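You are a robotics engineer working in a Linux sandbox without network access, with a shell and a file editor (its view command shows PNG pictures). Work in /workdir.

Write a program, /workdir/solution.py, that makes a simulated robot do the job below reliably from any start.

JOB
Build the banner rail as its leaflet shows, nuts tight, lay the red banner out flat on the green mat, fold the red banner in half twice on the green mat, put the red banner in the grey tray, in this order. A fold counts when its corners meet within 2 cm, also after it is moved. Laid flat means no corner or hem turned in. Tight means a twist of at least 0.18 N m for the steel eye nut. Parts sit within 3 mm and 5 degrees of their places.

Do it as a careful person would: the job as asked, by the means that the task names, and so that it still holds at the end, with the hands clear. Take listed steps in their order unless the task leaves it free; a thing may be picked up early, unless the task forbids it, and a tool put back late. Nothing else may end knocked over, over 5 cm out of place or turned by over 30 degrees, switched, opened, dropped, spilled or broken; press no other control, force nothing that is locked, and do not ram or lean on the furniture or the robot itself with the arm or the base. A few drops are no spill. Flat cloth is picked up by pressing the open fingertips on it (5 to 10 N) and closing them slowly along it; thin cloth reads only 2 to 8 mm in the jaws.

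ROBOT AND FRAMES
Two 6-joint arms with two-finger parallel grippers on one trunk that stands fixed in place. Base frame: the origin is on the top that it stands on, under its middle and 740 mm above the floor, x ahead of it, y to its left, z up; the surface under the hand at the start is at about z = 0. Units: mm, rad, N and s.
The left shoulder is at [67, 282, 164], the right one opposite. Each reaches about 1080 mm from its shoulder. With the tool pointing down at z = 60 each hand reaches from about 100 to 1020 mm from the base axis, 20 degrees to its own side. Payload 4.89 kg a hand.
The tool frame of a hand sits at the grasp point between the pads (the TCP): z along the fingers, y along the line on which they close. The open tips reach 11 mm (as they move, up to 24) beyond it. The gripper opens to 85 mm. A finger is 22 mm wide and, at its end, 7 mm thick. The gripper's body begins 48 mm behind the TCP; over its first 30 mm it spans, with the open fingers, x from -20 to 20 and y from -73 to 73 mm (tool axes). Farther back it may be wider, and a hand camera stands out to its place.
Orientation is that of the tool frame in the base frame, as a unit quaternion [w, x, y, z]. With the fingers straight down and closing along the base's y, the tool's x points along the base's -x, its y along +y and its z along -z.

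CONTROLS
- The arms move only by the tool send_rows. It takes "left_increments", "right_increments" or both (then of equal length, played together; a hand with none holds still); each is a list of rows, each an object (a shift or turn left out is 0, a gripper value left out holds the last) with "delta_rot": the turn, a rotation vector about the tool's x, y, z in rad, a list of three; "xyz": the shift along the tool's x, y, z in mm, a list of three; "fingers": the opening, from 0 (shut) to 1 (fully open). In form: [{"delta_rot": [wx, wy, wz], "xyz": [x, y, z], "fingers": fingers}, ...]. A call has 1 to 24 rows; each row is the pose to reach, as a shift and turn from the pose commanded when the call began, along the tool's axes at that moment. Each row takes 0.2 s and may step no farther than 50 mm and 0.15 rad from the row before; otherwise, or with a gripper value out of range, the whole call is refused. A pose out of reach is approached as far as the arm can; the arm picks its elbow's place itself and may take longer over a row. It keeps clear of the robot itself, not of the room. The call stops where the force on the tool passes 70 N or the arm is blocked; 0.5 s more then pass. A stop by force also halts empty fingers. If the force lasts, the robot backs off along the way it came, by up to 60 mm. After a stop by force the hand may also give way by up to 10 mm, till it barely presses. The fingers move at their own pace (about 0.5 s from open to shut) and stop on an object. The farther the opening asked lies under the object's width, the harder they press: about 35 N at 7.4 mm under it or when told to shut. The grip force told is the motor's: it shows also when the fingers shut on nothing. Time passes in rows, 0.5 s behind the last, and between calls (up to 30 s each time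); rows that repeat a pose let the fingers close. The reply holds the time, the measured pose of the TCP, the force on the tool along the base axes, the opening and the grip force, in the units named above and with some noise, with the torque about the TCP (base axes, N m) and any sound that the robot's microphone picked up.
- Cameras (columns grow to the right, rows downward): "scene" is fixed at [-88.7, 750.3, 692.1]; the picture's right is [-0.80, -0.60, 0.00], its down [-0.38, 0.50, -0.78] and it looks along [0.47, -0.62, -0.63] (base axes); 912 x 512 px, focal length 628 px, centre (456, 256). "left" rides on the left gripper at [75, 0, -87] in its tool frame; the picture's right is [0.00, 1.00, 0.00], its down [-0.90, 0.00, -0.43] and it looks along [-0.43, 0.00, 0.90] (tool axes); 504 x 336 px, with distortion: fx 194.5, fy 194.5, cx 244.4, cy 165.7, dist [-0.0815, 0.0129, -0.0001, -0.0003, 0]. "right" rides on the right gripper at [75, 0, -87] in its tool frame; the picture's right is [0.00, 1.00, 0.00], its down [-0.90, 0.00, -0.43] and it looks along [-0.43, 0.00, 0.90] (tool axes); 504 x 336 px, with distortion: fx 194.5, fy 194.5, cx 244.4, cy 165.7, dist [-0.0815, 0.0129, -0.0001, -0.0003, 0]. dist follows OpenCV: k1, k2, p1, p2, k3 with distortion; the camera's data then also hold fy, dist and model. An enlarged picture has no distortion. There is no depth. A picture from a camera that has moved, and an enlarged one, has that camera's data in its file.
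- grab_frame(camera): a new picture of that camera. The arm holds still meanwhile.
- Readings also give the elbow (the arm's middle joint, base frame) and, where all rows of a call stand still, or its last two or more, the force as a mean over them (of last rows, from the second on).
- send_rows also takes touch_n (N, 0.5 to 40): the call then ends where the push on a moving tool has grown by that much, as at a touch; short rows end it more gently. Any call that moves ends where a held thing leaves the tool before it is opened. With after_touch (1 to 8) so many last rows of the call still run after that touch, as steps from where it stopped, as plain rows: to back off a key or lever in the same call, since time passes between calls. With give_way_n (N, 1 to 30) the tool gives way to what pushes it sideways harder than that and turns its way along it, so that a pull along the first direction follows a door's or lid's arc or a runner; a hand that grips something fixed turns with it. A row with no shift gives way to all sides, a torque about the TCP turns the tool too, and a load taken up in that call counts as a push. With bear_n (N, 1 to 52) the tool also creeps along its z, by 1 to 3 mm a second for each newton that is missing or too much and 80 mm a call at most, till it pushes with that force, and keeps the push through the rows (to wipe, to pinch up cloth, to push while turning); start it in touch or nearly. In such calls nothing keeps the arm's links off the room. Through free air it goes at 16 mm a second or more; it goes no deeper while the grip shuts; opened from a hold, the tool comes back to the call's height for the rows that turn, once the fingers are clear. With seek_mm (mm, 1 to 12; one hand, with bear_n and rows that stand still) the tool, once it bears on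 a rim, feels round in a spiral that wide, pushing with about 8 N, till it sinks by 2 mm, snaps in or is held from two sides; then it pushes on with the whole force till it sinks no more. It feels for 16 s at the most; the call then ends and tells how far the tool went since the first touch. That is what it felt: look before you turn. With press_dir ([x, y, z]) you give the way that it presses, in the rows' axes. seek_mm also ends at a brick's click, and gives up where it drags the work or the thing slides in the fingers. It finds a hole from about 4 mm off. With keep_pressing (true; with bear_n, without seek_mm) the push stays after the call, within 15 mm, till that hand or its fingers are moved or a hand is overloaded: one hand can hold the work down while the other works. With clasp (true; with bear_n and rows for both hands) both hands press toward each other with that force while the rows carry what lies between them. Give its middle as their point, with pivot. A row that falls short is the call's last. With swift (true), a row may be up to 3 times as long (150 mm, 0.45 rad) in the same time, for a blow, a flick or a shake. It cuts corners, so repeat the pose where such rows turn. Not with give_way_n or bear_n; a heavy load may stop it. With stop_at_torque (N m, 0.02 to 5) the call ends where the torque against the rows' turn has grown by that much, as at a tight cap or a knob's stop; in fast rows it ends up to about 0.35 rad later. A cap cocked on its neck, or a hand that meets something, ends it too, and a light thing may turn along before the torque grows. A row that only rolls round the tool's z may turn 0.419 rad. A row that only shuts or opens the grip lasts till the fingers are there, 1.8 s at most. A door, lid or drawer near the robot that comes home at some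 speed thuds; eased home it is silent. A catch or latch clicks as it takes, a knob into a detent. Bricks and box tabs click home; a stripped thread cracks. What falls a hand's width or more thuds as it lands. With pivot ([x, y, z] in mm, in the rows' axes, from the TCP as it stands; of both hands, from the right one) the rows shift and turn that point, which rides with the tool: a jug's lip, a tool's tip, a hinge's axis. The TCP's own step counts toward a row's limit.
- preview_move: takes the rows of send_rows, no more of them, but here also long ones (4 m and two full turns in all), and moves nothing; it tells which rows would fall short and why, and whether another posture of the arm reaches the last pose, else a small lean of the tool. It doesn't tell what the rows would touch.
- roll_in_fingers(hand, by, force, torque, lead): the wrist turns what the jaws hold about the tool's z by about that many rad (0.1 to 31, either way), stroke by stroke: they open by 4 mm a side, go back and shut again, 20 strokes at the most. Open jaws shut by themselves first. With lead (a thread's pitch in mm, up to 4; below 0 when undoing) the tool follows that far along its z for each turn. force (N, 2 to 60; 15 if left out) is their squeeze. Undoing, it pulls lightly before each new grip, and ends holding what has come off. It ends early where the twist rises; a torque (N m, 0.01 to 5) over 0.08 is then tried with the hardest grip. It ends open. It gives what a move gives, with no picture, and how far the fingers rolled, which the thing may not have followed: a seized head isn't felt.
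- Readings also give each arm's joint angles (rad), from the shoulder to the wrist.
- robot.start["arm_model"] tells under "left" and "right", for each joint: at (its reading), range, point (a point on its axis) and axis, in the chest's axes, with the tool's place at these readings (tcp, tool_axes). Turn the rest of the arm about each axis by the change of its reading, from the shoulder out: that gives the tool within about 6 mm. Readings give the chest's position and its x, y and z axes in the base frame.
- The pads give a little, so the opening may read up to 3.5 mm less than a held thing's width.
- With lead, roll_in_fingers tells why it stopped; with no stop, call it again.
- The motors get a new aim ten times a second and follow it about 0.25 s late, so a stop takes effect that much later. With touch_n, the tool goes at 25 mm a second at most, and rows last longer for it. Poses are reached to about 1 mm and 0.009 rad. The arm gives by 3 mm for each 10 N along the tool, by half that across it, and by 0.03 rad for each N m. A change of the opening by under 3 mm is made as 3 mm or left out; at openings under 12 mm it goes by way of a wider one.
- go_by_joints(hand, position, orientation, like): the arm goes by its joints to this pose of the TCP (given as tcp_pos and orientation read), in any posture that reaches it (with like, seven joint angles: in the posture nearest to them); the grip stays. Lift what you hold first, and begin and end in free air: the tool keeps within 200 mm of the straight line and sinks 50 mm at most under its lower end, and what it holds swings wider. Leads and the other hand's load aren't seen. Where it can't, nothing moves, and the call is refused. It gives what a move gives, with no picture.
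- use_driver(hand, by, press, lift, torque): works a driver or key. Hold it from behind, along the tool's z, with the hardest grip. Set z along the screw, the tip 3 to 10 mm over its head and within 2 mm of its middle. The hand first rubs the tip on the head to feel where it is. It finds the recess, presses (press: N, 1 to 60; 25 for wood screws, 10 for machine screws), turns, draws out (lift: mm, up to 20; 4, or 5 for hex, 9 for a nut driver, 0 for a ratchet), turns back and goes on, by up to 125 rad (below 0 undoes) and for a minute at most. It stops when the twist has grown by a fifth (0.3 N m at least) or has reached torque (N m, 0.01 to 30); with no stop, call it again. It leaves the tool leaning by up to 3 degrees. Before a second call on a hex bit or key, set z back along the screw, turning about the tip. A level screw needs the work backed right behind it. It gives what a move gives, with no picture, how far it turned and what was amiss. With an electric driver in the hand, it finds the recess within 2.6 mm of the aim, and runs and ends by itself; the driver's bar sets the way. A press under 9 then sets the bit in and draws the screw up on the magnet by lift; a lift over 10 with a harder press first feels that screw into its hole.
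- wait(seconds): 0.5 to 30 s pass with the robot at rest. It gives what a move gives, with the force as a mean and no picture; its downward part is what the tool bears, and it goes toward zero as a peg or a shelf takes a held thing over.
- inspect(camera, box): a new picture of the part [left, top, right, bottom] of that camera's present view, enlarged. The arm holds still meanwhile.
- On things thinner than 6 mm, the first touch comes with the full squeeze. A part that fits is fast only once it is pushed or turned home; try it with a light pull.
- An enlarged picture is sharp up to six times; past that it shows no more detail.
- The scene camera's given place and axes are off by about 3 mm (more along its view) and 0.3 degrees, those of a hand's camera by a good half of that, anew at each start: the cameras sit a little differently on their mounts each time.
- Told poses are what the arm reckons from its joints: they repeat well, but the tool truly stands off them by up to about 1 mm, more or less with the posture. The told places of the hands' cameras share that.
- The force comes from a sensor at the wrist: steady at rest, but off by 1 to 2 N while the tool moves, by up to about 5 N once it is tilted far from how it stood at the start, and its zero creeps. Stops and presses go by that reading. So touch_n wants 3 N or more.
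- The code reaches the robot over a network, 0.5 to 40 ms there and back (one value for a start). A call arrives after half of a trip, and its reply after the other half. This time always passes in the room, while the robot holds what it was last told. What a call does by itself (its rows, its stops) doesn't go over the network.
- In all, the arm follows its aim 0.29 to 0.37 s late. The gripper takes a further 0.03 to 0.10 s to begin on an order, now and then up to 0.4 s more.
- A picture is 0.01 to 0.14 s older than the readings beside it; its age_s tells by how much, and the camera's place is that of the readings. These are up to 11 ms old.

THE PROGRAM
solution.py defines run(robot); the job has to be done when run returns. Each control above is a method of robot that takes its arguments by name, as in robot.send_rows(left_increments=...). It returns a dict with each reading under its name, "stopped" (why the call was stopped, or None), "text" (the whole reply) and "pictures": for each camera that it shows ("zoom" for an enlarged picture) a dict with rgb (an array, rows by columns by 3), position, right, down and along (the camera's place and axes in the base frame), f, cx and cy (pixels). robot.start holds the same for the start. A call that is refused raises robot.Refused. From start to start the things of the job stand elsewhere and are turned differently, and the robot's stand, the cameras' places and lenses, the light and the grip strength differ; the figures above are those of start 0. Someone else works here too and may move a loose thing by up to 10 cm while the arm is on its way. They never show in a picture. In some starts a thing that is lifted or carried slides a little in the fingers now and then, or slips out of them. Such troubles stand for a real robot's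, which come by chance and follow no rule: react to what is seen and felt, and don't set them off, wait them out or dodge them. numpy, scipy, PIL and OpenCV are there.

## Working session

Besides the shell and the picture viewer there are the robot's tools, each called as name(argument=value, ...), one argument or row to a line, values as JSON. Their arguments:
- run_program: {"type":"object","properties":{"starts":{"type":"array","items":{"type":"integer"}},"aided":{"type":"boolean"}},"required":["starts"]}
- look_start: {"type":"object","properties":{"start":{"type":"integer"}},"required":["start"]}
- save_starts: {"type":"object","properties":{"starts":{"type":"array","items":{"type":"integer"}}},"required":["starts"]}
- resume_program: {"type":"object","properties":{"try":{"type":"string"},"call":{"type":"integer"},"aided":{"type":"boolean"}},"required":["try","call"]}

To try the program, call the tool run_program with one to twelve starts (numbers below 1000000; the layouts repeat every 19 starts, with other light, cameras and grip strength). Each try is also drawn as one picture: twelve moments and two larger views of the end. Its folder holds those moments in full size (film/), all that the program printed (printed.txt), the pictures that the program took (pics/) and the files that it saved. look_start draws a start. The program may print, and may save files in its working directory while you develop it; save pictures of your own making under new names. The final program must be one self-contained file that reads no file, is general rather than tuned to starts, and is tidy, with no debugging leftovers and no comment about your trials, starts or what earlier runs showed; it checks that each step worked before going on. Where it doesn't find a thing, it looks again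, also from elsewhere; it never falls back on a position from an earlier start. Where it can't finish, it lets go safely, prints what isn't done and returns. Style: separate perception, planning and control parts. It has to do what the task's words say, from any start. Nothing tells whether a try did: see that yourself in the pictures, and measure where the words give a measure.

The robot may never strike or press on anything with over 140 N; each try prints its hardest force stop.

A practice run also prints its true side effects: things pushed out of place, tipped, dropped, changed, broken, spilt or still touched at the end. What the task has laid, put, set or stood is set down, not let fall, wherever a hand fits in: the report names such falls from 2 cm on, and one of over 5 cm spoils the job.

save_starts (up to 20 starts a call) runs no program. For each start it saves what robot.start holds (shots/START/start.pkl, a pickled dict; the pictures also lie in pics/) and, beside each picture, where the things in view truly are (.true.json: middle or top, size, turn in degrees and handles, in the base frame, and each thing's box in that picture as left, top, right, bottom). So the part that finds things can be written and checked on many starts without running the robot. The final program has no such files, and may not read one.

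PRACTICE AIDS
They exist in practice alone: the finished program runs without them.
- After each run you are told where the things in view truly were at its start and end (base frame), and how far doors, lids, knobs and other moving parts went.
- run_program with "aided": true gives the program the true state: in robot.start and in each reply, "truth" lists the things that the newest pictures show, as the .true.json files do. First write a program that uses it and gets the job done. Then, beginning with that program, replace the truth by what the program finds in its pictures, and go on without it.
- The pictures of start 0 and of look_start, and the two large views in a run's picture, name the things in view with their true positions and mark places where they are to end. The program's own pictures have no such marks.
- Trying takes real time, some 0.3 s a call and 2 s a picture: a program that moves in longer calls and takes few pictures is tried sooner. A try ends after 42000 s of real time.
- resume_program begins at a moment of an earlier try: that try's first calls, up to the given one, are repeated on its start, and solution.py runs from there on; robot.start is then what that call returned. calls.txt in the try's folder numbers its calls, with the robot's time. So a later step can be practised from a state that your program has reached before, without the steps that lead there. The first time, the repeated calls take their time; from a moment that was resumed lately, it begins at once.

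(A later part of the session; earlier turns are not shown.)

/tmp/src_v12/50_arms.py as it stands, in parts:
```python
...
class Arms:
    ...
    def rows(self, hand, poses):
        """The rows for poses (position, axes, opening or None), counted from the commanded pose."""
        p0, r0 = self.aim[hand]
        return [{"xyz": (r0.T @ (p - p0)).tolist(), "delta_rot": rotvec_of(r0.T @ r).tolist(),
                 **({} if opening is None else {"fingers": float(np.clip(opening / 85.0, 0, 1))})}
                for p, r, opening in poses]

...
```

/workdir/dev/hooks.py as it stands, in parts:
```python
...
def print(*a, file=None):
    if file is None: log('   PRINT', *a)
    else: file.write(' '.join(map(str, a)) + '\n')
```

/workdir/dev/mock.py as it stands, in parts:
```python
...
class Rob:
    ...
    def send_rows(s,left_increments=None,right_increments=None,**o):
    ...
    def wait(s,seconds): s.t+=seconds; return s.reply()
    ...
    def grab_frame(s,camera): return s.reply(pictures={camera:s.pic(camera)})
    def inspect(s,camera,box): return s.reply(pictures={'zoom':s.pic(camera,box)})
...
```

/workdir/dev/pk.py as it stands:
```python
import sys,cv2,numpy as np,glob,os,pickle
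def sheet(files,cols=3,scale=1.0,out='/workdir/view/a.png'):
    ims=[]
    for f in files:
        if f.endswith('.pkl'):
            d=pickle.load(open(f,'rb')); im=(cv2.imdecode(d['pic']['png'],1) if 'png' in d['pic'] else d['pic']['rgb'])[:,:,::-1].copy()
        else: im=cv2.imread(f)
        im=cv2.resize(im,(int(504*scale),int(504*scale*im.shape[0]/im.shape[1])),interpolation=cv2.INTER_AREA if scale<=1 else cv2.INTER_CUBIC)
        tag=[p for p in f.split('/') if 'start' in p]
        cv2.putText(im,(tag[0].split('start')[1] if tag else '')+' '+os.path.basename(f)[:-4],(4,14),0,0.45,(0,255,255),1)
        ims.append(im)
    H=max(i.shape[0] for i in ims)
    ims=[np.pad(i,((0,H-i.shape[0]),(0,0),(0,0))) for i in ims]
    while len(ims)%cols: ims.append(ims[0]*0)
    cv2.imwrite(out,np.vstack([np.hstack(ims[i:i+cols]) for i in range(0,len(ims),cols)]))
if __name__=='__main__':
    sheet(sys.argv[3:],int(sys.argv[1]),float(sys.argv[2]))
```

```bash
cd /workdir && P=runs/086_start2019/pics; python dev/pk.py 3 1.0 $P/096_zoom.png $P/100_zoom.png $P/123_zoom.png $P/170_zoom.png $P/173_zoom.png $P/195_zoom.png $P/237_zoom.png $P/239_zoom.png $P/247_zoom.png && cp view/a.png view/b.png; F=runs/086_start2019/film; python dev/pk.py 2 1.8 $F/05_127s.png $F/06_181s.png $F/07_227s.png $F/08_299s.png $F/09_372s.png $F/11_569s.png
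```

```text
(no output)
```

View /workdir/view/b.png

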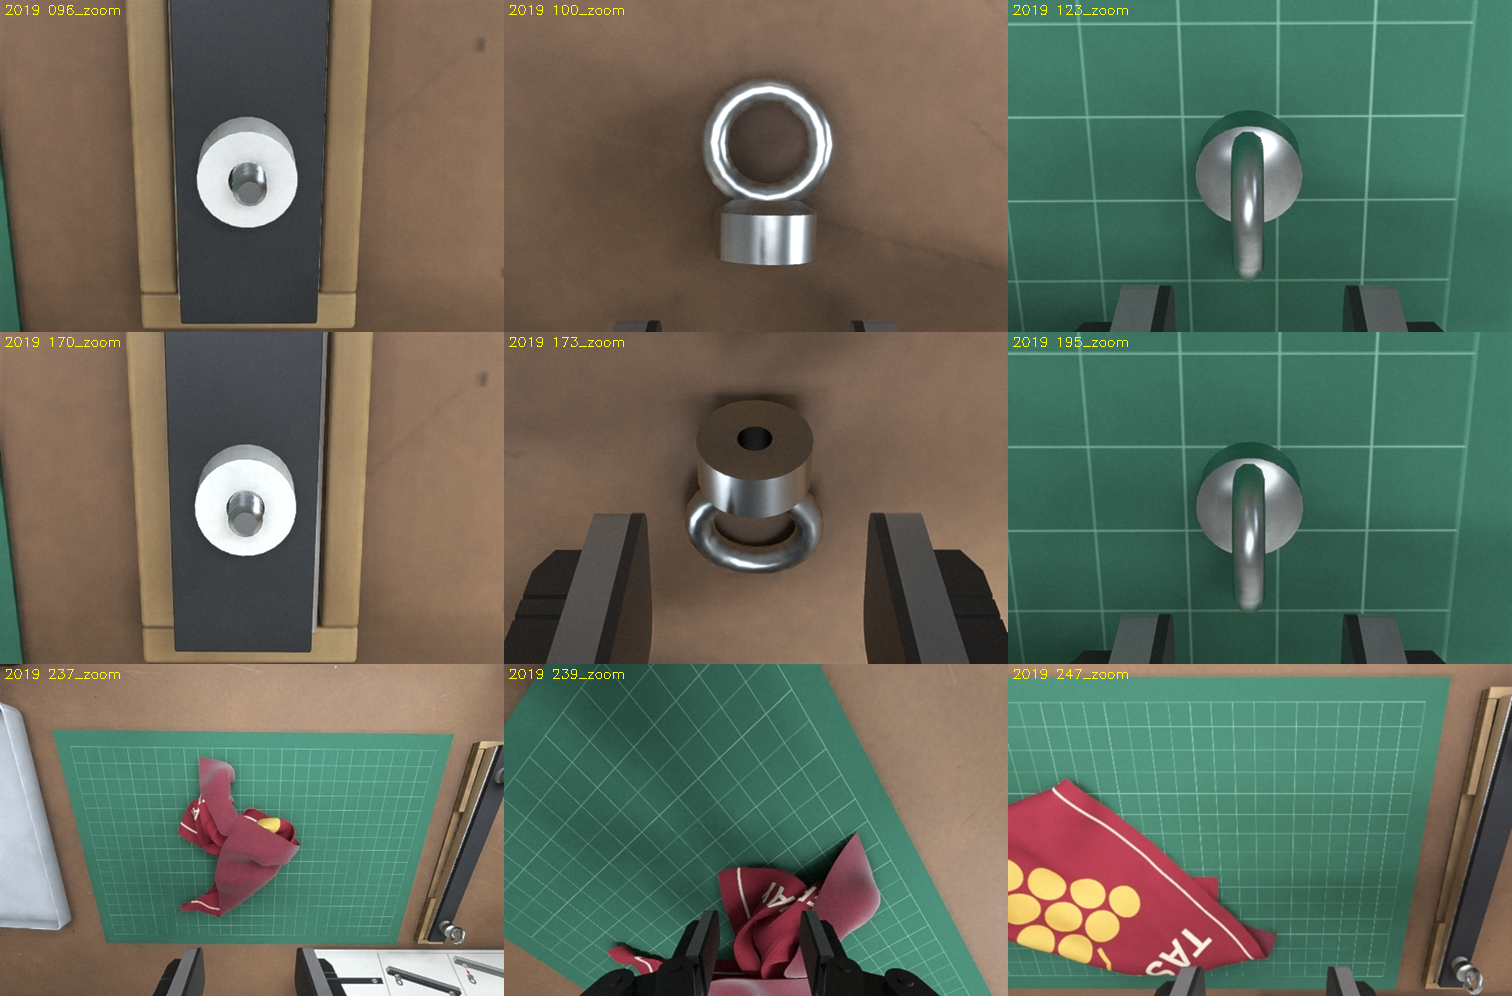

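View /workdir/view/a.png

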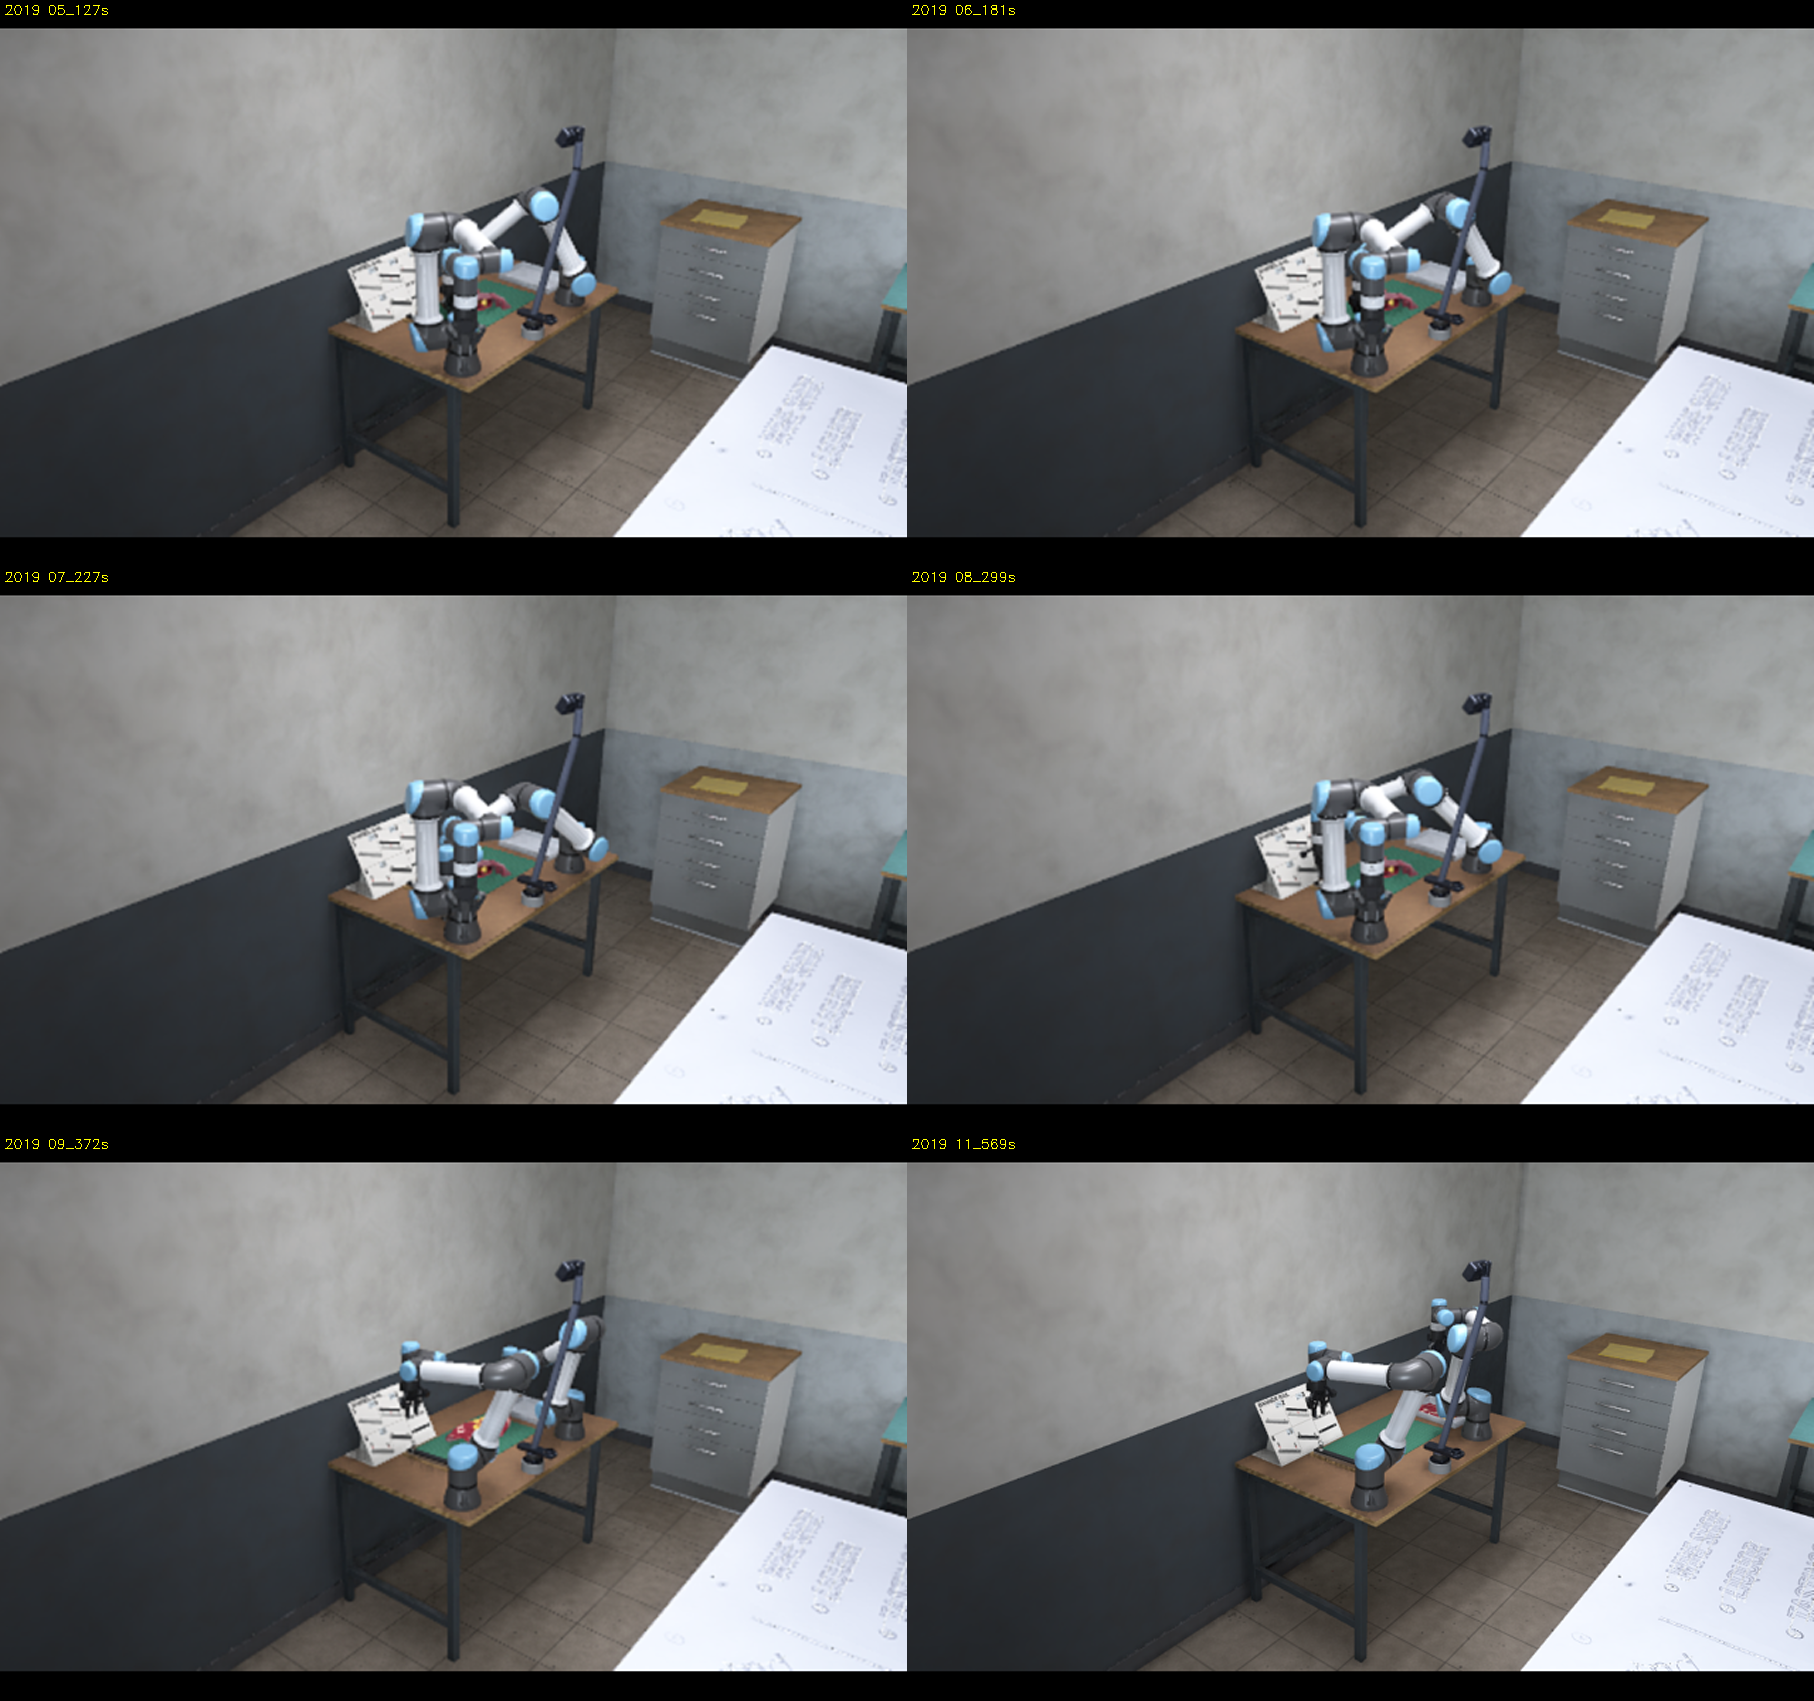

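```bash
cd /workdir && cat dev/hooks.py | head -80; cat dev/f4.py; cat dev/f2.py | head -60; sed -n 244,252p runs/086_start2016/calls.txt | cut -c1-300
```

```text
import pickle, time, sys, traceback
REAL_RUN = run
T0 = time.time(); PICN = [0]; TRUTH = {}
def log(*a):
    with open('log.txt', 'a') as f: print(*a, file=f)
def _who(skip=()):
    f = sys._getframe(2); names = []
    while f and len(names) < 2:
        n = f.f_code.co_name
        if n not in ('call', 'roll', 'play', 'follow', 'move', 'shift', 'travel', 'enlarge', 'spot', 'area', 'whole', 'reach', '<lambda>', '<listcomp>', '<genexpr>', '<dictcomp>', '_call', '_call2', '_w') : names.append(n)
        f = f.f_back
    return '<'.join(names)
def f1(v): return '(' + ','.join('%.1f' % x for x in v) + ')'
LIMIT = [520]
_call0 = Arms.call; CALLN = [0]
def _call(self, control, **k):
    CALLN[0] += 1
    if self.state['time_s'] > LIMIT[0]: raise SystemError('dev time limit')
    try: r = _call0(self, control, **k)
    except Exception as e:
        log(CALLN[0], 'REFUSED', _who(), control, str(e)[:200]); raise
    tr = r.get('truth') or []
    tr = tr['things'] if isinstance(tr, dict) else tr
    TRUTH['now'] = tr
    if control in ('grab_frame', 'inspect'):
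        pic = dict(r['pictures']['zoom' if control == 'inspect' else k['camera']]); PICN[0] += 1
        pic['png'] = cv2.imencode('.png', np.asarray(pic.pop('rgb')))[1]
        name = '%03d_%s' % (PICN[0], _who().split('<')[0])
        pickle.dump({'pic': pic, 'truth': tr, 'hand': k['camera'], 'mount': TRUTH.get('mount', {}).get(k['camera']), 'state': {a: b for a, b in self.state.items() if a not in ('pictures', 'truth', 'text', 'arm_model')}}, open(name + '.pkl', 'wb'))
        log(CALLN[0], '  pic', name)
    elif control == 'preview_move':
        if not r['text'].startswith('every'): log(CALLN[0], '  no', _who(), r['text'][:110].replace('\n', ' '))
    else:
        hs = [h for h in HANDS if h + '_increments' in k or k.get('hand') == h] or HANDS
        opt = ' '.join('%s=%.2g' % (a, b) for a, b in k.items() if isinstance(b, (int, float)) and a != 'swift')
        for key in r:
            if 'sound' in key and r[key]: log('   SOUND', r[key])
        s = (r['stopped'] or ''); s = s.split('): ')[-1][:45] if s else ''
        log(CALLN[0], r['time_s'], _who(), opt, *['%s%s F%s T%.2f j%.2f w%.1f' % (h[0], f1(r[h + '_tcp_pos']), f1(r.get(h + '_mean force', r[h + '_ft_force'])), r[h + '_ft_torque'][2], r[h + '_joint angles'][-1], r[h + '_width']) for h in hs], ('STOP ' + s) if s else '')
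    return r
Arms.call = _call
_eyes0 = Eyes.__init__
def _eyes(self, arms):
    _eyes0(self, arms); TRUTH['mount'] = self.mount
Eyes.__init__ = _eyes
def show(x):
    if isinstance(x, Sighting): return '[%s %s %.0f s%.2f]' % (x.kind, f1(x.xy), math.degrees(x.angle), x.score)
    if isinstance(x, Box): return '[box %s %.1f %s]' % (f1(x.xy), math.degrees(x.angle), f1(x.size))
    if isinstance(x, Grasp): return '[grasp %s %s o%.0f yaw%.2f lean%.2f>%.2f]' % (x.part.kind, x.hand, x.hold.offset, x.yaw, x.lean, x.towards)
    if isinstance(x, np.ndarray): return f1(x.ravel()[:12])
    if isinstance(x, (list, tuple)): return '(' + ' '.join(show(y) for y in x) + ')'
    if isinstance(x, float): return '%.2f' % x
    return str(x)[:150]
def trace(owner, *names):
    for name in names:
        def make(fn, name):
            def _w(*a, **k):
                r = fn(*a, **k); log('   =', name, show(r)); return r
            return _w
        if owner is None: globals()[name] = make(globals()[name], name)
        else: setattr(owner, name, make(getattr(owner, name), name))
def truths(*keys):
    log('   truth', *['%s%s/%s/%s' % (t['name'].split()[-1], f1(t.get('centre', t.get('top'))), t.get('yaw'), t.get('tilt')) for t in TRUTH.get('now', []) if any(k in t['name'] for k in keys)])
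def guarded(go):
    def run(robot):
        try: go(robot)
        except Exception: log(traceback.format_exc())
        log('real', time.time() - T0)
    return run

def print(*a, file=None):
    if file is None: log('   PRINT', *a)
    else: file.write(' '.join(map(str, a)) + '\n')
# full job with logs (after f2)
trace(None,'fit_part','find_bar','find_mat','find_leaflet','calibrate_mount')
trace(Bench,'choose_grasp','lower')
trace(RailBuilder,'fit_strip','fit_spacer','fit_nut','look_at_stud','measure_strip')
def _rail_done(a,r):
    sc=a[0].scene; log('mat',show(sc.mat),'tray',show(sc.tray)); log('   = RAIL'); LIMIT[0]=a[0].arms.state['time_s']+CLOTH_TIME[0]
CLOTH_TIME=[300]
after(RailBuilder,'build',_rail_done)
def go(robot):
    variants(robot); REAL_RUN(robot); log('DONE')
LIMIT[0]=620
run=guarded(go)

def print(*a, file=None):
    if file is None: log('   PRINT', *a)
    else: file.write(' '.join(map(str, a)) + '\n')
def banner():
    for t in TRUTH.get('now', []):
        if t['name']=='red banner': return t
def corners(): return np.array(banner()['own_corners'],float)
def spread():
    t=banner()
    if not t: return -1
    c=corners(); return max(norm(a-b) for a in c for b in c)
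def pairs():
    t=banner()
    if not t: return -1
    c=corners(); d=lambda i,j:norm(c[i]-c[j])
    return min(max(d(0,1),d(2,3)),max(d(0,3),d(1,2)))
def logc(tag):
    t=banner()
    if t: log('   C',tag,*[f1(c).replace('.0','') for c in t['own_corners']],'open',t['lies_open'],'top',t['top_z'])
def after(owner,name,fn):
    f0=getattr(owner,name)
    def _w(*a,**k):
        r=f0(*a,**k); fn(a,r); return r
    setattr(owner,name,_w)
def before(owner,name,fn):
    f0=getattr(owner,name)
    def _w(*a,**k):
        fn(a); return f0(*a,**k)
    setattr(owner,name,_w)
def showp(p): return '[%s %s in%.0f yaw%.2f]'%(p.hand[0],f1(p.spot),math.degrees(heading(p.inward)),p.yaw)
def _survey(a,r):
    logc('survey'); t=banner(); tag=''
    if t: tag='/S%.0f'%spread() if spread()<80 else '/P%.0f'%pairs() if pairs()<70 else '/o%.2f'%t['lies_open'] if isinstance(t['lies_open'],float) else ''
    log('   = STEP survey area %.2f%s'%(r.area/BANNER_SIZE.prod(),tag))
after(Fingers,'survey',_survey)
after(Sheet,'__init__',lambda a,r:log('   = sheet sides',f1(a[0].sides),'gaps',f1(a[0].gaps),'dents',f1(a[0].dents),'skew %.0f'%a[0].skew,*map(f1,a[0].corners)))
before(Fingers,'pinch',lambda a:log('   = pinch',*map(showp,a[1])))
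after(Fingers,'pinch',lambda a,r:logc('pinched %s'%r))
before(Fingers,'unpinch',lambda a:logc('laid'))
before(Fingers,'draw_off',lambda a:logc('laid'))
before(Fingers,'back_off',lambda a:logc('laid'))
after(Folder,'find_flap',lambda a,r:log('   = flap',f1(r.origin),'half %.1f'%r.half,f1(r.places['left']),'P%.0f'%pairs()))
before(Fingers,'slide',lambda a:log('   = slide',*['%s%s+%s'%(s.hand[0],f1(s.spot),f1(s.shift)) for s in a[1]]))
after(Spreader,'smooth',lambda a,r:r and log('   = '+a[0].tried[-1][:3].upper()))
after(Spreader,'tauten',lambda a,r:logc('taut %.0f'%r))
after(Spreader,'take_first_corner',lambda a,r:log('   = COR'))
after(Spreader,'take_opposite_corner',lambda a,r:log('   = OPP' if r else '   = NOOPP'))
after(Spreader,'take_next_corner',lambda a,r:log('   = NXT%.0f'%math.degrees(a[1].slant) if r else '   = NONXT'))
after(Spreader,'by_hem',lambda a,r:r and log('   = HEM%+d'%a[0].held_side))
after(Spreader,'look_from_left',lambda a,r:(logc('look'),r and log('   = tips',*['%s k%.1f d%.0f'%(f1(t.xy),cornerness(t),norm(at_height(t.xy,4)-a[0].fingers.tips('right'))) for t in r.tips()])))
before(Folder,'first_fold',lambda a:log('   = FLAT'))
before(Folder,'second_fold',lambda a:log('   = FOLD2'))
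before(Stower,'stow',lambda a:log('   = STOW'))
after(Stower,'survey',lambda a,r:(logc('tray'),log('   = END/S%.0f'%spread())))
VERB=[0]
_c1=Arms.call
def _call2(self,control,**k):
    r=_c1(self,control,**k)
    if VERB[0] and control=='send_rows': logc('v')
244 350.4 s send_rows
245 351.5 s send_rows
246 354.9 s send_rows
247 355.8 s send_rows
248 356.9 s send_rows
249 362.8 s send_rows
250 363.9 s send_rows
251 365.9 s send_rows
252 369.9 s send_rows
```

```bash
cd /workdir && cat > solution.py <<'EOF'
import numpy as np, json
def run(robot):
    print(robot.start["text"])
    for k in ("truth",):
        print(json.dumps(robot.start.get(k))[:3000])
    r = robot.wait(seconds=1.0); print(r["text"])
    r = robot.grab_frame(camera="right"); print(json.dumps(r.get("truth"))[:3000])
    r = robot.inspect(camera="right", box=[170, 130, 320, 290])
    r = robot.grab_frame(camera="scene"); print(json.dumps(r.get("truth"))[:3000])
    for k in range(4):
        r = robot.send_rows(right_increments=[{"xyz":[0,0,-4]}]*4); print(r["text"])
    r = robot.grab_frame(camera="scene"); print(json.dumps(r.get("truth"))[:3000])
    r = robot.inspect(camera="right", box=[170, 130, 320, 290])
EOF
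```

```text
(no output)
```

resume_program(
  try="086_start2016",
  call=249,
  aided=true,
)

```text
start 2016: the program ran to its end; ended at 370 s after 10 calls; force stops 0; side effects: rail eye is still touched; picture: runs/087_start2016/film.png
truly, at the start (base frame, mm): black clamp strip middle [368.0, 299.0, 5.0], turned -2.0 degrees; white nylon spacer middle [593.0, 460.0, 5.0], turned 127.0 degrees; white nylon spacer middle [242.0, 399.0, 5.0], turned -10.0 degrees; steel eye nut middle [485.0, 400.0, 8.0], turned 90.0 degrees; steel eye nut middle [328.0, 450.0, 8.0], turned 117.0 degrees; red banner middle [361.0, -112.0, 27.0], its own corners [[287.0, -202.0, 4.0], [369.0, -169.0, 4.0], [480.0, -174.0, 7.0], [373.0, -75.0, 52.0]], 21% lying open; green mat top [372.0, -100.0, 3.0], turned -90.0 degrees; grey tray top [452.0, -519.0, 4.0], turned -91.0 degrees; banner rail leaflet middle [644.0, 200.0, 133.0], turned -90.0 degrees; banner rail middle [372.0, 235.0, 29.0], turned 0.0 degrees
truly, at the end (base frame, mm): black clamp strip middle [373.0, 235.0, 28.0], turned 0.0 degrees; white nylon spacer middle [488.0, 234.0, 38.0], turned -38.0 degrees; steel eye nut middle [258.0, 235.0, 63.0], turned 0.0 degrees; steel eye nut middle [488.0, 235.0, 85.0], turned -174.0 degrees; red banner middle [361.0, -112.0, 27.0], its own corners [[287.0, -202.0, 4.0], [369.0, -169.0, 4.0], [480.0, -174.0, 7.0], [373.0, -75.0, 52.0]], 21% lying open; green mat top [372.0, -100.0, 3.0], turned -90.0 degrees; grey tray top [452.0, -519.0, 4.0], turned -91.0 degrees; banner rail middle [373.0, 235.0, 29.0], turned 0.0 degrees; banner rail leaflet middle [644.0, 200.0, 133.0], turned -90.0 degrees
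5, -0.02]
right_width: 6.1
right_grasp_force: 21.9
right_joint angles: [0.815, 0.777, 0.0, 1.11, 1.888, 1.562, -2.431]
right_elbow: [259.0, -198.2, 467.1]
right joints allow a turn about the tool's z of: [5.411, -0.524]
chest position: [-0.0, 0.0, 163.9]
chest axes: [[1.0, 0.0, 0.0], [0.0, 1.0, 0.0], [0.0, 0.0, 1.0]]
time_s: 370.3
left_tcp_pos: [-241.2, 795.2, 349.3]
left_orientation: [0.001, 0.903, -0.43, -0.001]
left_ft_force: [0.1, 0.6, -0.5]
left_mean force: [0.02, 0.53, -0.35]
left_ft_torque: [-0.09, 0.04, -0.02]
left_width: 25.9
left_grasp_force: 0.1
left_joint angles: [-2.527, -0.07, 0.0, 1.634, 1.564, 1.574, -0.278]
left_elbow: [89.1, 408.0, 588.0]
right_tcp_pos: [489.9, 234.6, 108.9]
right_orientation: [-0.004, 0.999, 0.052, -0.002]
right_ft_force: [0.0, 0.3, -0.7]
right_mean force: [-0.17, 0.04, -0.74]
right_ft_torque: [-0.05, 0.0, 0.0]
right_width: 6.1
right_grasp_force: 22.1
right_joint angles: [0.815, 0.773, 0.0, 1.103, 1.878, 1.562, -2.431]
right_elbow: [258.0, -199.1, 468.0]
right joints allow a turn about the tool's z of: [5.411, -0.524]
chest position: [-0.0, 0.0, 163.9]
chest axes: [[1.0, 0.0, 0.0], [0.0, 1.0, 0.0], [0.0, 0.0, 1.0]]
[{"name": "black clamp strip", "centre": [373.0, 235.0, 28.0], "size": [300.0, 28.0, 9.0], "yaw": 0.0, "tilt": 0, "foot_top_z": [24.0, 33.0]}, {"name": "white nylon spacer", "centre": [488.0, 234.0, 38.0], "size": [18.0, 17.0, 10.0], "yaw": -38.0, "tilt": 0, "foot_top_z": [33.0, 43.0]}, {"name": "steel eye nut", "centre": [258.0, 235.0, 63.0], "size": [31.0, 22.0, 40.0], "yaw": 0.0, "tilt": 0, "foot_top_z": [43.0, 83.0]}, {"name": "steel eye nut", "centre": [488.0, 235.0, 85.0], "size": [31.0, 22.0, 40.0], "yaw": -174.0, "tilt": 1, "foot_top_z": [65.0, 105.0]}, {"name": "red banner", "centre": [361.0, -112.0, 27.0], "corners":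 [[251.0, -169.0, 4.0], [480.0, -174.0, 7.0], [487.0, -111.0, 4.0], [335.0, -19.0, 22.0]], "top_z": 69.0, "own_corners": [[287.0, -202.0, 4.0], [369.0, -169.0, 4.0], [480.0, -174.0, 7.0], [373.0, -75.0, 52.0]], "lies_open": 0.21}, {"name": "green mat", "top": [372.0, -100.0, 3.0], "size": [560.0, 340.0], "yaw": -90.0}, {"name": "grey tray", "top": [452.0, -519.0, 4.0], "size": [214.0, 314.0], "yaw": -91.0}, {"name": "banner rail", "centre": [373.0, 235.0, 29.0], "size": [300.0, 30.0, 45.0], "yaw": 0.0, "tilt": 0, "foot_top_z": [6.0, 51.0]}, {"name": "banner rail leaflet", "centre": [644.0, 200.0, 133.0], "size": [420.0, 193.0, 265.0], "yaw": -90.0, "tilt": 0, "foot_top_z": [0.0, 265.0]}]
```

```bash
cd /workdir && grep -v "^left\|chest\|elbow\|joints allow\|joint angles" runs/087_start2016/printed.txt | cut -c1-700 | head -80; ls runs/087_start2016/pics; grep -n "STUD_TOP\|EYE_\|RAIL_TOP =\|HOLDS" src/20_vision.py src/22_shapes.py src/40_grasps.py | head -30
```

```text
time_s: 362.8
right_tcp_pos: [489.9, 234.2, 92.8]
right_orientation: [-0.003, 0.999, 0.052, -0.003]
right_ft_force: [-1.1, 1.3, 0.8]
right_mean force: [-1.43, 0.88, 7.48]
right_ft_torque: [-0.03, -0.03, -0.01]
right_width: 6.1
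right_grasp_force: 21.7
the right tool went since the first touch: [2.0, 0.1, 0.1]
stopped in row 2 (right hand): it sank and bears again, or is held from two sides; the commanded pose is now the measured one
[{"name": "black clamp strip", "centre": [373.0, 235.0, 29.0], "size": [300.0, 28.0, 9.0], "yaw": 0.0, "tilt": 1, "foot_top_z": [24.0, 34.0]}, {"name": "white nylon spacer", "centre": [488.0, 235.0, 38.0], "size": [18.0, 17.0, 10.0], "yaw": -38.0, "tilt": 1, "foot_top_z": [33.0, 43.0]}, {"name": "white nylon spacer", "centre": [259.0, 234.0, 38.0], "size": [18.0, 17.0, 10.0], "yaw": -179.0, "tilt": 1, "foot_top_z": [33.0, 43.0]}, {"name": "steel eye nut", "centre": [258.0, 234.0, 63.0], "size": [31.0, 22.0, 40.0], "yaw": 0.0, "tilt": 1, "foot_top_z": [43.0, 83.0]}, {"name": "steel eye nut", "centre": [488.0, 234.0, 69.0], "size": [31.0, 22.0, 40.0], "yaw": -174.0, "tilt": 1, "foot_top_z": [4
time_s: 364.3
right_tcp_pos: [489.9, 234.4, 92.7]
right_orientation: [-0.004, 0.999, 0.052, -0.002]
right_ft_force: [-0.5, 1.1, 0.2]
right_mean force: [-0.49, 1.0, 0.4]
right_ft_torque: [-0.05, -0.02, -0.01]
right_width: 6.1
right_grasp_force: 21.9
[{"name": "black clamp strip", "centre": [373.0, 235.0, 29.0], "size": [300.0, 28.0, 9.0], "yaw": 0.0, "tilt": 1, "foot_top_z": [24.0, 33.0]}, {"name": "white nylon spacer", "centre": [488.0, 235.0, 38.0], "size": [18.0, 17.0, 10.0], "yaw": -38.0, "tilt": 1, "foot_top_z": [33.0, 43.0]}, {"name": "white nylon spacer", "centre": [259.0, 235.0, 38.0], "size": [18.0, 17.0, 10.0], "yaw": -179.0, "tilt": 1, "foot_top_z": [33.0, 43.0]}, {"name": "steel eye nut", "centre": [258.0, 234.0, 63.0], "size": [31.0, 22.0, 40.0], "yaw": 0.0, "tilt": 1, "foot_top_z": [43.0, 83.0]}, {"name": "steel eye nut", "centre": [488.0, 235.0, 69.0], "size": [31.0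, 22.0, 40.0], "yaw": -174.0, "tilt": 1, "foot_top_z": [4
[{"name": "black clamp strip", "centre": [373.0, 235.0, 29.0], "size": [300.0, 28.0, 9.0], "yaw": 0.0, "tilt": 1, "foot_top_z": [24.0, 33.0]}, {"name": "white nylon spacer", "centre": [488.0, 235.0, 38.0], "size": [18.0, 17.0, 10.0], "yaw": -38.0, "tilt": 1, "foot_top_z": [33.0, 43.0]}, {"name": "steel eye nut", "centre": [258.0, 234.0, 63.0], "size": [31.0, 22.0, 40.0], "yaw": 0.0, "tilt": 1, "foot_top_z": [43.0, 83.0]}, {"name": "steel eye nut", "centre": [488.0, 235.0, 69.0], "size": [31.0, 22.0, 40.0], "yaw": -174.0, "tilt": 1, "foot_top_z": [49.0, 89.0]}, {"name": "red banner", "centre": [361.0, -112.0, 27.0], "corners": [[251.0, -169.0, 4.0], [480.0, -174.0, 7.0], [487.0, -111.0, 4.0],
time_s: 365.9
right_tcp_pos: [489.8, 234.6, 96.8]
right_orientation: [-0.004, 0.999, 0.052, -0.002]
right_ft_force: [-0.1, 0.4, -0.5]
right_mean force: [-0.76, 0.27, -1.9]
right_ft_torque: [-0.07, -0.03, -0.02]
right_width: 6.1
right_grasp_force: 22.1
time_s: 367.4
right_tcp_pos: [489.9, 234.5, 100.3]
right_orientation: [-0.004, 0.999, 0.052, -0.002]
right_ft_force: [-0.3, 0.1, -0.9]
right_mean force: [-0.2, 0.21, -0.59]
right_ft_torque: [-0.01, -0.04, -0.01]
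right_width: 6.1
right_grasp_force: 22.1
time_s: 368.9
right_tcp_pos: [489.8, 234.6, 104.2]
right_orientation: [-0.004, 0.999, 0.052, -0.002]
right_ft_force: [-0.2, -0.1, -0.9]
right_mean force: [-0.17, -0.1, -0.82]
right_ft_torque: [0.03, -0.05, -0.02]
right_width: 6.1
right_grasp_force: 21.9
time_s: 370.3
right_tcp_pos: [489.9, 234.6, 108.9]
right_orientation: [-0.004, 0.999, 0.052, -0.002]
right_ft_force: [0.0, 0.3, -0.7]
right_mean force: [-0.17, 0.04, -0.74]
right_ft_torque: [-0.05, 0.0, 0.0]
right_width: 6.1
right_grasp_force: 22.1
[{"name": "black clamp strip", "centre": [373.0, 235.0, 28.0], "size": [300.0, 28.0, 9.0], "yaw": 0.0, "tilt": 0, "foot_top_z": [24.0, 33.0]}, {"name": "white nylon spacer", "centre": [488.0, 234.0, 38.0], "size": [18.0, 17.0, 10.0], "yaw": -38.0, "tilt": 0, "foot_top_z": [33.0, 43.0]}, {"name": "steel eye nut", "centre": [258.0, 235.0, 63.0], "size": [31.0, 22.0, 40.0], "yaw": 0.0, "tilt": 0, "foot_top_z": [43.0, 83.0]}, {"name": "steel eye nut", "centre": [488.0, 235.0, 85.0], "size": [31.0, 22.0, 40.0], "yaw": -174.0, "tilt": 1, "foot_top_z": [65.0, 105.0]}, {"name": "red banner", "centre": [361.0, -112.0, 27.0], "corners": [[251.0, -169.0, 4.0], [480.0, -174.0, 7.0], [487.0, -111.0, 4.0]
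291_right.json
291_right.png
292_zoom.json
292_zoom.png
293_scene.json
293_scene.png
298_scene.json
298_scene.png
299_zoom.json
299_zoom.png
src/22_shapes.py:8:RAIL_SIZE, RAIL_TOP = vec(300, 30), 24.5
src/22_shapes.py:9:STUD_OFFSET, STUD_TOP = 115.0, 51.0
src/22_shapes.py:13:EYE_HEIGHT, EYE_RADIUS, EYE_WIRE = 24.4, 11.4, 2.9
src/22_shapes.py:19:        top = at_height(xy, STUD_TOP)
src/22_shapes.py:56:    return arc(foot + EYE_HEIGHT * axis, axis * EYE_RADIUS, side * EYE_RADIUS, np.arange(0, 6.28, 0.1))
src/22_shapes.py:66:        offset = points - foot - EYE_HEIGHT * axis
src/22_shapes.py:67:        spread = np.hypot(offset @ axis, offset @ side) - EYE_RADIUS
src/22_shapes.py:68:        return np.hypot(spread, offset @ np.cross(axis, side)) < EYE_WIRE - 0.4
src/22_shapes.py:72:    rim = np.pad(EYE_WIRE * rim / np.linalg.norm(rim, axis=1, keepdims=True), ((0, 0), (0, 3)))
src/22_shapes.py:95:        cv2.polylines(image, [plan.cast(eye_wire(foot, axis, side)[:, :3])], True, 1, int(2 * EYE_WIRE / plan.pitch) - 1)
src/40_grasps.py:12:HOLDS = {"strip": [Hold(0, 7, 0, 28, 42, 2)],
src/40_grasps.py:16:         "standing nut": [Hold(0, EYE_HEIGHT, 0, 6, 24, 17)]}
src/40_grasps.py:75:        return self.hand == "right" and self.lean == 0 and self.hold is HOLDS[self.part.kind][0]
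src/40_grasps.py:89:            + 1.5 * HOLDS[grasp.part.kind].index(grasp.hold)
src/40_grasps.py:113:    grasps = [Grasp(part, hold, hand, yaw, *lean) for hold in HOLDS[part.kind] for hand in HANDS
```

```bash
cd /workdir && cat > dev/sk.py <<'EOF'
import glob,re,sys,collections
import numpy as np
pat=re.compile(r'^(\d+) ([\d.]+) (\S+) (.*?)r\(([-\d.,]+)\) F\(([-\d.,]+)\) T([-\d.]+) j([-\d.]+) w([\d.]+)\s*(.*)$')
cnt=collections.Counter(); n=0
for f in sorted(glob.glob('runs/*/log.txt')):
    if int(f.split('/')[1][:3])<int(sys.argv[1]): continue
    L=open(f).read().split('\n'); rows=[]
    for l in L:
        m=pat.match(l)
        if m: rows.append((m[3],m[4].strip(),np.array(m[5].split(','),float),np.array(m[6].split(','),float),float(m[2]),m[10]))
    for i,r in enumerate(rows):
        if r[0].startswith('lower<thread_on'):
            nxt=rows[i+1] if i+1<len(rows) else None
            kind=rows[i-1][0].split('<')[1]; seek=nxt and 'seek' in nxt[1]
            cnt[kind,bool(seek)]+=1
            if seek and (kind=='fit_nut' or len(sys.argv)>2):
                aft=[q for q in rows[i+2:i+5]]
                print(f.split('/')[1],kind,'d',np.round(nxt[2]-r[2],1),'z%.1f'%nxt[2][2],'t%.1f'%(nxt[4]-r[4]),nxt[5][5:30],'|',*['%s%s'%(q[0][:6],np.round(q[3],0)) for q in aft])
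print(cnt)
EOF
python dev/sk.py 0 | tail -70
```

```text
014_start12 fit_nut d [ 3.   5.  -2.3] z91.1 t9.9 it sank and bears again,  | screw_[-1. -2.  6.] screw_[-4.  1.  6.] screw_[-4.  1.  2.]
014_start12 fit_nut d [ 2.9  2.9 -2.3] z90.4 t13.0 it sank and bears again,  | screw_[-1. -2.  6.] screw_[-1. -2.  6.] screw_[-0. -1.  2.]
014_start2 fit_nut d [-2.3 -1.9 -2.1] z89.8 t9.2 it sank and bears again,  | screw_[-1.  0.  6.] screw_[-0.  1.  7.] screw_[0. 1. 3.]
014_start5 fit_nut d [ 0.   1.5 -1.7] z90.5 t12.7 it sank and bears again,  | screw_[-1. -2.  4.] screw_[-1. -2.  6.] screw_[-0. -1.  3.]
014_start6 fit_nut d [-1.6  1.  -0.3] z91.2 t17.3  | thread[-2. -1. -5.] set_as[-4. -8. 50.] lower<[0. 1. 1.]
014_start8 fit_nut d [ 0.5  0.3 -2.1] z89.5 t10.6 it sank and bears again,  | screw_[0. 0. 5.] screw_[1. 1. 5.] screw_[1. 2. 3.]
014_start8 fit_nut d [ 5.9  4.8 -2.2] z91.0 t13.0 it sank and bears again,  | thread[ 0.  0. -0.] set_as[ 0. -0. -0.] lower<[ 0. -0.  1.]
014_start8 fit_nut d [ 0.4 -1.5 -8.9] z91.3 t3.9 it sank and bears again,  | thread[ 0.  0. -0.] set_as[0. 1. 0.] lower<[0. 0. 1.]
014_start8 fit_nut d [ 5.9  4.  -1.9] z90.8 t15.5 it sank and bears again,  | screw_[-1. -2.  4.] screw_[-6. -2.  1.] screw_[-5.  0. -2.]
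016_start0 fit_nut d [-3.5 -2.4 -2.2] z89.0 t9.5 it sank and bears again,  | screw_[1. 0. 4.] screw_[-0. -1.  5.] regrip[-2.  1.  0.]
016_start0 fit_nut d [-3.5 -2.6 -1.9] z90.3 t11.9 it sank and bears again,  | screw_[0. 1. 5.] screw_[2. 0. 5.] regrip[-1.  1.  1.]
016_start10 fit_nut d [ 2.  -2.2 -2. ] z89.1 t8.4 it sank and bears again,  | screw_[-1. -1.  4.] screw_[-1. -1.  5.] regrip[0. 0. 1.]
016_start12 fit_nut d [ 2.   4.1 -1.7] z90.4 t10.1 it sank and bears again,  | screw_[ 1. -2.  6.] screw_[-1. -2.  4.] regrip[ 1. -0.  0.]
016_start16 fit_nut d [ 4.1  3.6 -2. ] z90.6 t10.9 it sank and bears again,  | screw_[-2. -2.  5.] screw_[-4.  1.  3.] regrip[-0. -0. -0.]
016_start8 fit_nut d [ 3.2  4.  -1.7] z88.9 t9.7 it sank and bears again,  | screw_[-1. -2.  4.] screw_[-1. -2.  5.] regrip[ 0. -0.  0.]
036_start100 fit_nut d [ 3.  -1.3 -2.2] z90.8 t7.6 it sank and bears again,  | screw_[-0. -0.  4.] screw_[-7.  3.  6.] regrip[ 0. -0.  0.]
036_start102 fit_nut d [-1.  -0.2 -2.2] z90.0 t8.8 it sank and bears again,  | screw_[-1.  1.  4.] screw_[-2.  0.  6.] regrip[-0.  1.  1.]
036_start102 fit_nut d [-3.4  4.3 -2. ] z89.8 t11.0 it sank and bears again,  | screw_[-1. -1.  4.] screw_[-1. -3.  5.] regrip[-1.  1.  1.]
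036_start104 fit_nut d [-1.4 -2.   0.1] z91.5 t7.0 it sank and bears again,  | screw_[0. 2. 5.] screw_[2. 0. 4.] regrip[0. 0. 0.]
036_start106 fit_nut d [ 4.1  0.8 -1.9] z89.5 t7.7 it sank and bears again,  | screw_[-1. -2.  6.] screw_[-3. -1.  6.] regrip[ 2. -1.  0.]
036_start106 fit_nut d [ 4.9  0.6 -2.2] z90.1 t13.5 it sank and bears again,  | screw_[-2. -3.  5.] screw_[-3. -2.  4.] regrip[ 1. -1.  1.]
036_start109 fit_nut d [-0.1  0.8 -2.2] z90.2 t8.5 it sank and bears again,  | screw_[-0. -2.  6.] screw_[1. 2. 3.] regrip[0. 0. 0.]
036_start109 fit_nut d [ 2.3  1.9 -2.2] z89.9 t10.6 it sank and bears again,  | screw_[-0. -3.  6.] screw_[ 1. -4.  6.] regrip[ 2. -1. -0.]
036_start110 fit_nut d [-0.1  0.9 -2.2] z90.1 t10.7 it sank and bears again,  | screw_[-1. -3.  5.] screw_[ 0. -4.  4.] regrip[-0. -1. -0.]
036_start110 fit_nut d [-2.7 -1.8 -2.2] z89.2 t9.6 it sank and bears again,  | screw_[ 0. -1.  5.] screw_[ 1. -2.  6.] regrip[ 0. -0. -1.]
036_start112 fit_nut d [ 3.4  2.  -1.9] z91.2 t10.7 it sank and bears again,  | screw_[-0. -2.  4.] screw_[-3. -1.  3.] regrip[0. 0. 1.]
036_start113 fit_nut d [-0.3 -0.2 -2. ] z89.9 t10.2 it sank and bears again,  | screw_[ 0. -0.  4.] screw_[-0.  3.  4.] regrip[1. 1. 1.]
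036_start113 fit_nut d [ 2.8  3.2 -1.9] z89.8 t12.0 it sank and bears again,  | screw_[-1. -2.  5.] screw_[ 1. -1.  6.] regrip[ 2. -2. -0.]
036_start96 fit_nut d [ 4.8 -4.6 -1.4] z90.2 t10.3 it sank and bears again,  | screw_[-1.  2.  4.] screw_[-4.  5.  7.] regrip[-0. -0.  1.]
036_start96 fit_nut d [ 5.7  2.1 -2.1] z90.1 t12.9 it sank and bears again,  | screw_[-1. -2.  4.] screw_[-3. -3.  5.] regrip[-0. -1.  0.]
036_start97 fit_nut d [-1.1  0.9 -2.5] z89.1 t7.9 it sank and bears again,  | screw_[-0. -2.  6.] screw_[ 2. -1.  7.] regrip[-1. -0.  2.]
036_start99 fit_nut d [-0.5  0.2 -2. ] z89.7 t8.6 it sank and bears again,  | screw_[-1. -1.  4.] screw_[-2. -1.  5.] regrip[-1.  0. -0.]
058_start300 fit_nut d [-1.3  2.5 -1.9] z89.9 t10.4 it sank and bears again,  | screw_[ 2. -3.  5.] screw_[ 2. -5.  5.] regrip[0. 0. 1.]
058_start301 fit_nut d [ 1.8  0.9 -1.9] z90.0 t10.8 it sank and bears again,  | screw_[-0. -1.  4.] screw_[-0.  1.  4.] regrip[ 0. -0.  0.]
058_start301 fit_nut d [ 1.4  3.5 -1.4] z90.2 t10.9 it sank and bears again,  | screw_[-1. -4.  5.] screw_[ 0. -4.  4.] regrip[ 0. -1.  1.]
058_start302 fit_nut d [-3.6 -1.7 -2.4] z88.6 t9.1 it sank and bears again,  | screw_[ 1. -1.  5.] screw_[ 4. -2.  5.] regrip[0. 0. 0.]
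058_start302 fit_nut d [-3.4 -0.8 -2.6] z89.3 t8.9 it sank and bears again,  | screw_[-0. -0.  5.] screw_[ 1. -3.  4.] regrip[-0.  0.  1.]
058_start303 fit_nut d [-0.7  0.4 -2. ] z89.5 t10.6 it sank and bears again,  | screw_[-2. -1.  5.] screw_[-1. -2.  6.] regrip[-0.  0.  1.]
058_start304 fit_nut d [ 5.2  1.2 -2.2] z90.4 t12.5 it sank and bears again,  | screw_[-1. -2.  6.] screw_[-10.   3.   4.] regrip[0. 0. 0.]
058_start305 fit_nut d [ 2.4  2.  -1.8] z90.3 t10.3 it sank and bears again,  | screw_[ 2. -2.  4.] screw_[-1. -1.  5.] regrip[ 2. -1.  1.]
058_start306 fit_nut d [-3.1 -0.5 -1.8] z89.6 t7.9 it sank and bears again,  | screw_[1. 0. 5.] screw_[1. 0. 4.] regrip[ 0. -0. -2.]
058_start308 fit_nut d [-1.4  0.2 -2.4] z89.8 t9.7 it sank and bears again,  | screw_[-1. -1.  4.] screw_[-2. -1.  5.] regrip[-1.  0.  0.]
058_start308 fit_nut d [-3.7  1.9 -2.2] z89.3 t9.3 it sank and bears again,  | screw_[-2. -1.  5.] screw_[ 2. -1.  5.] regrip[-1.  0.  0.]
058_start309 fit_nut d [ 2.4  3.9 -2.1] z89.7 t10.2 it sank and bears again,  | screw_[-1. -1.  4.] screw_[-2. -0.  5.] regrip[ 0. -0.  0.]
058_start309 fit_nut d [ 3.   4.1 -2.2] z88.5 t12.2 it sank and bears again,  | screw_[-0. -2.  4.] screw_[ 1. -0.  6.] regrip[ 2. -1.  0.]
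058_start310 fit_nut d [ 4.5  1.1 -2.8] z89.2 t12.9 it sank and bears again,  | screw_[-0. -2.  4.] screw_[-3.  1.  5.] regrip[ 0. -0.  1.]
058_start310 fit_nut d [ 5.2  2.9 -2.8] z89.5 t13.0 it sank and bears again,  | screw_[-1. -2.  4.] screw_[-3. -0.  5.] regrip[ 2. -2.  1.]
058_start311 fit_nut d [ 3.   2.4 -1.9] z90.1 t10.6 it sank and bears again,  | screw_[ 1. -4.  6.] screw_[ 0. -2.  4.] regrip[ 3. -2.  0.]
Counter({('fit_spacer', False): 51, ('fit_nut', True): 48, ('fit_strip', False): 33, ('fit_spacer', True): 28, ('fit_nut', False): 25, ('_thread', False): 13, ('fit_strip', True): 6, ('thread_on', False): 5, ('thread_on', True): 4, ('_thread', True): 1})
```

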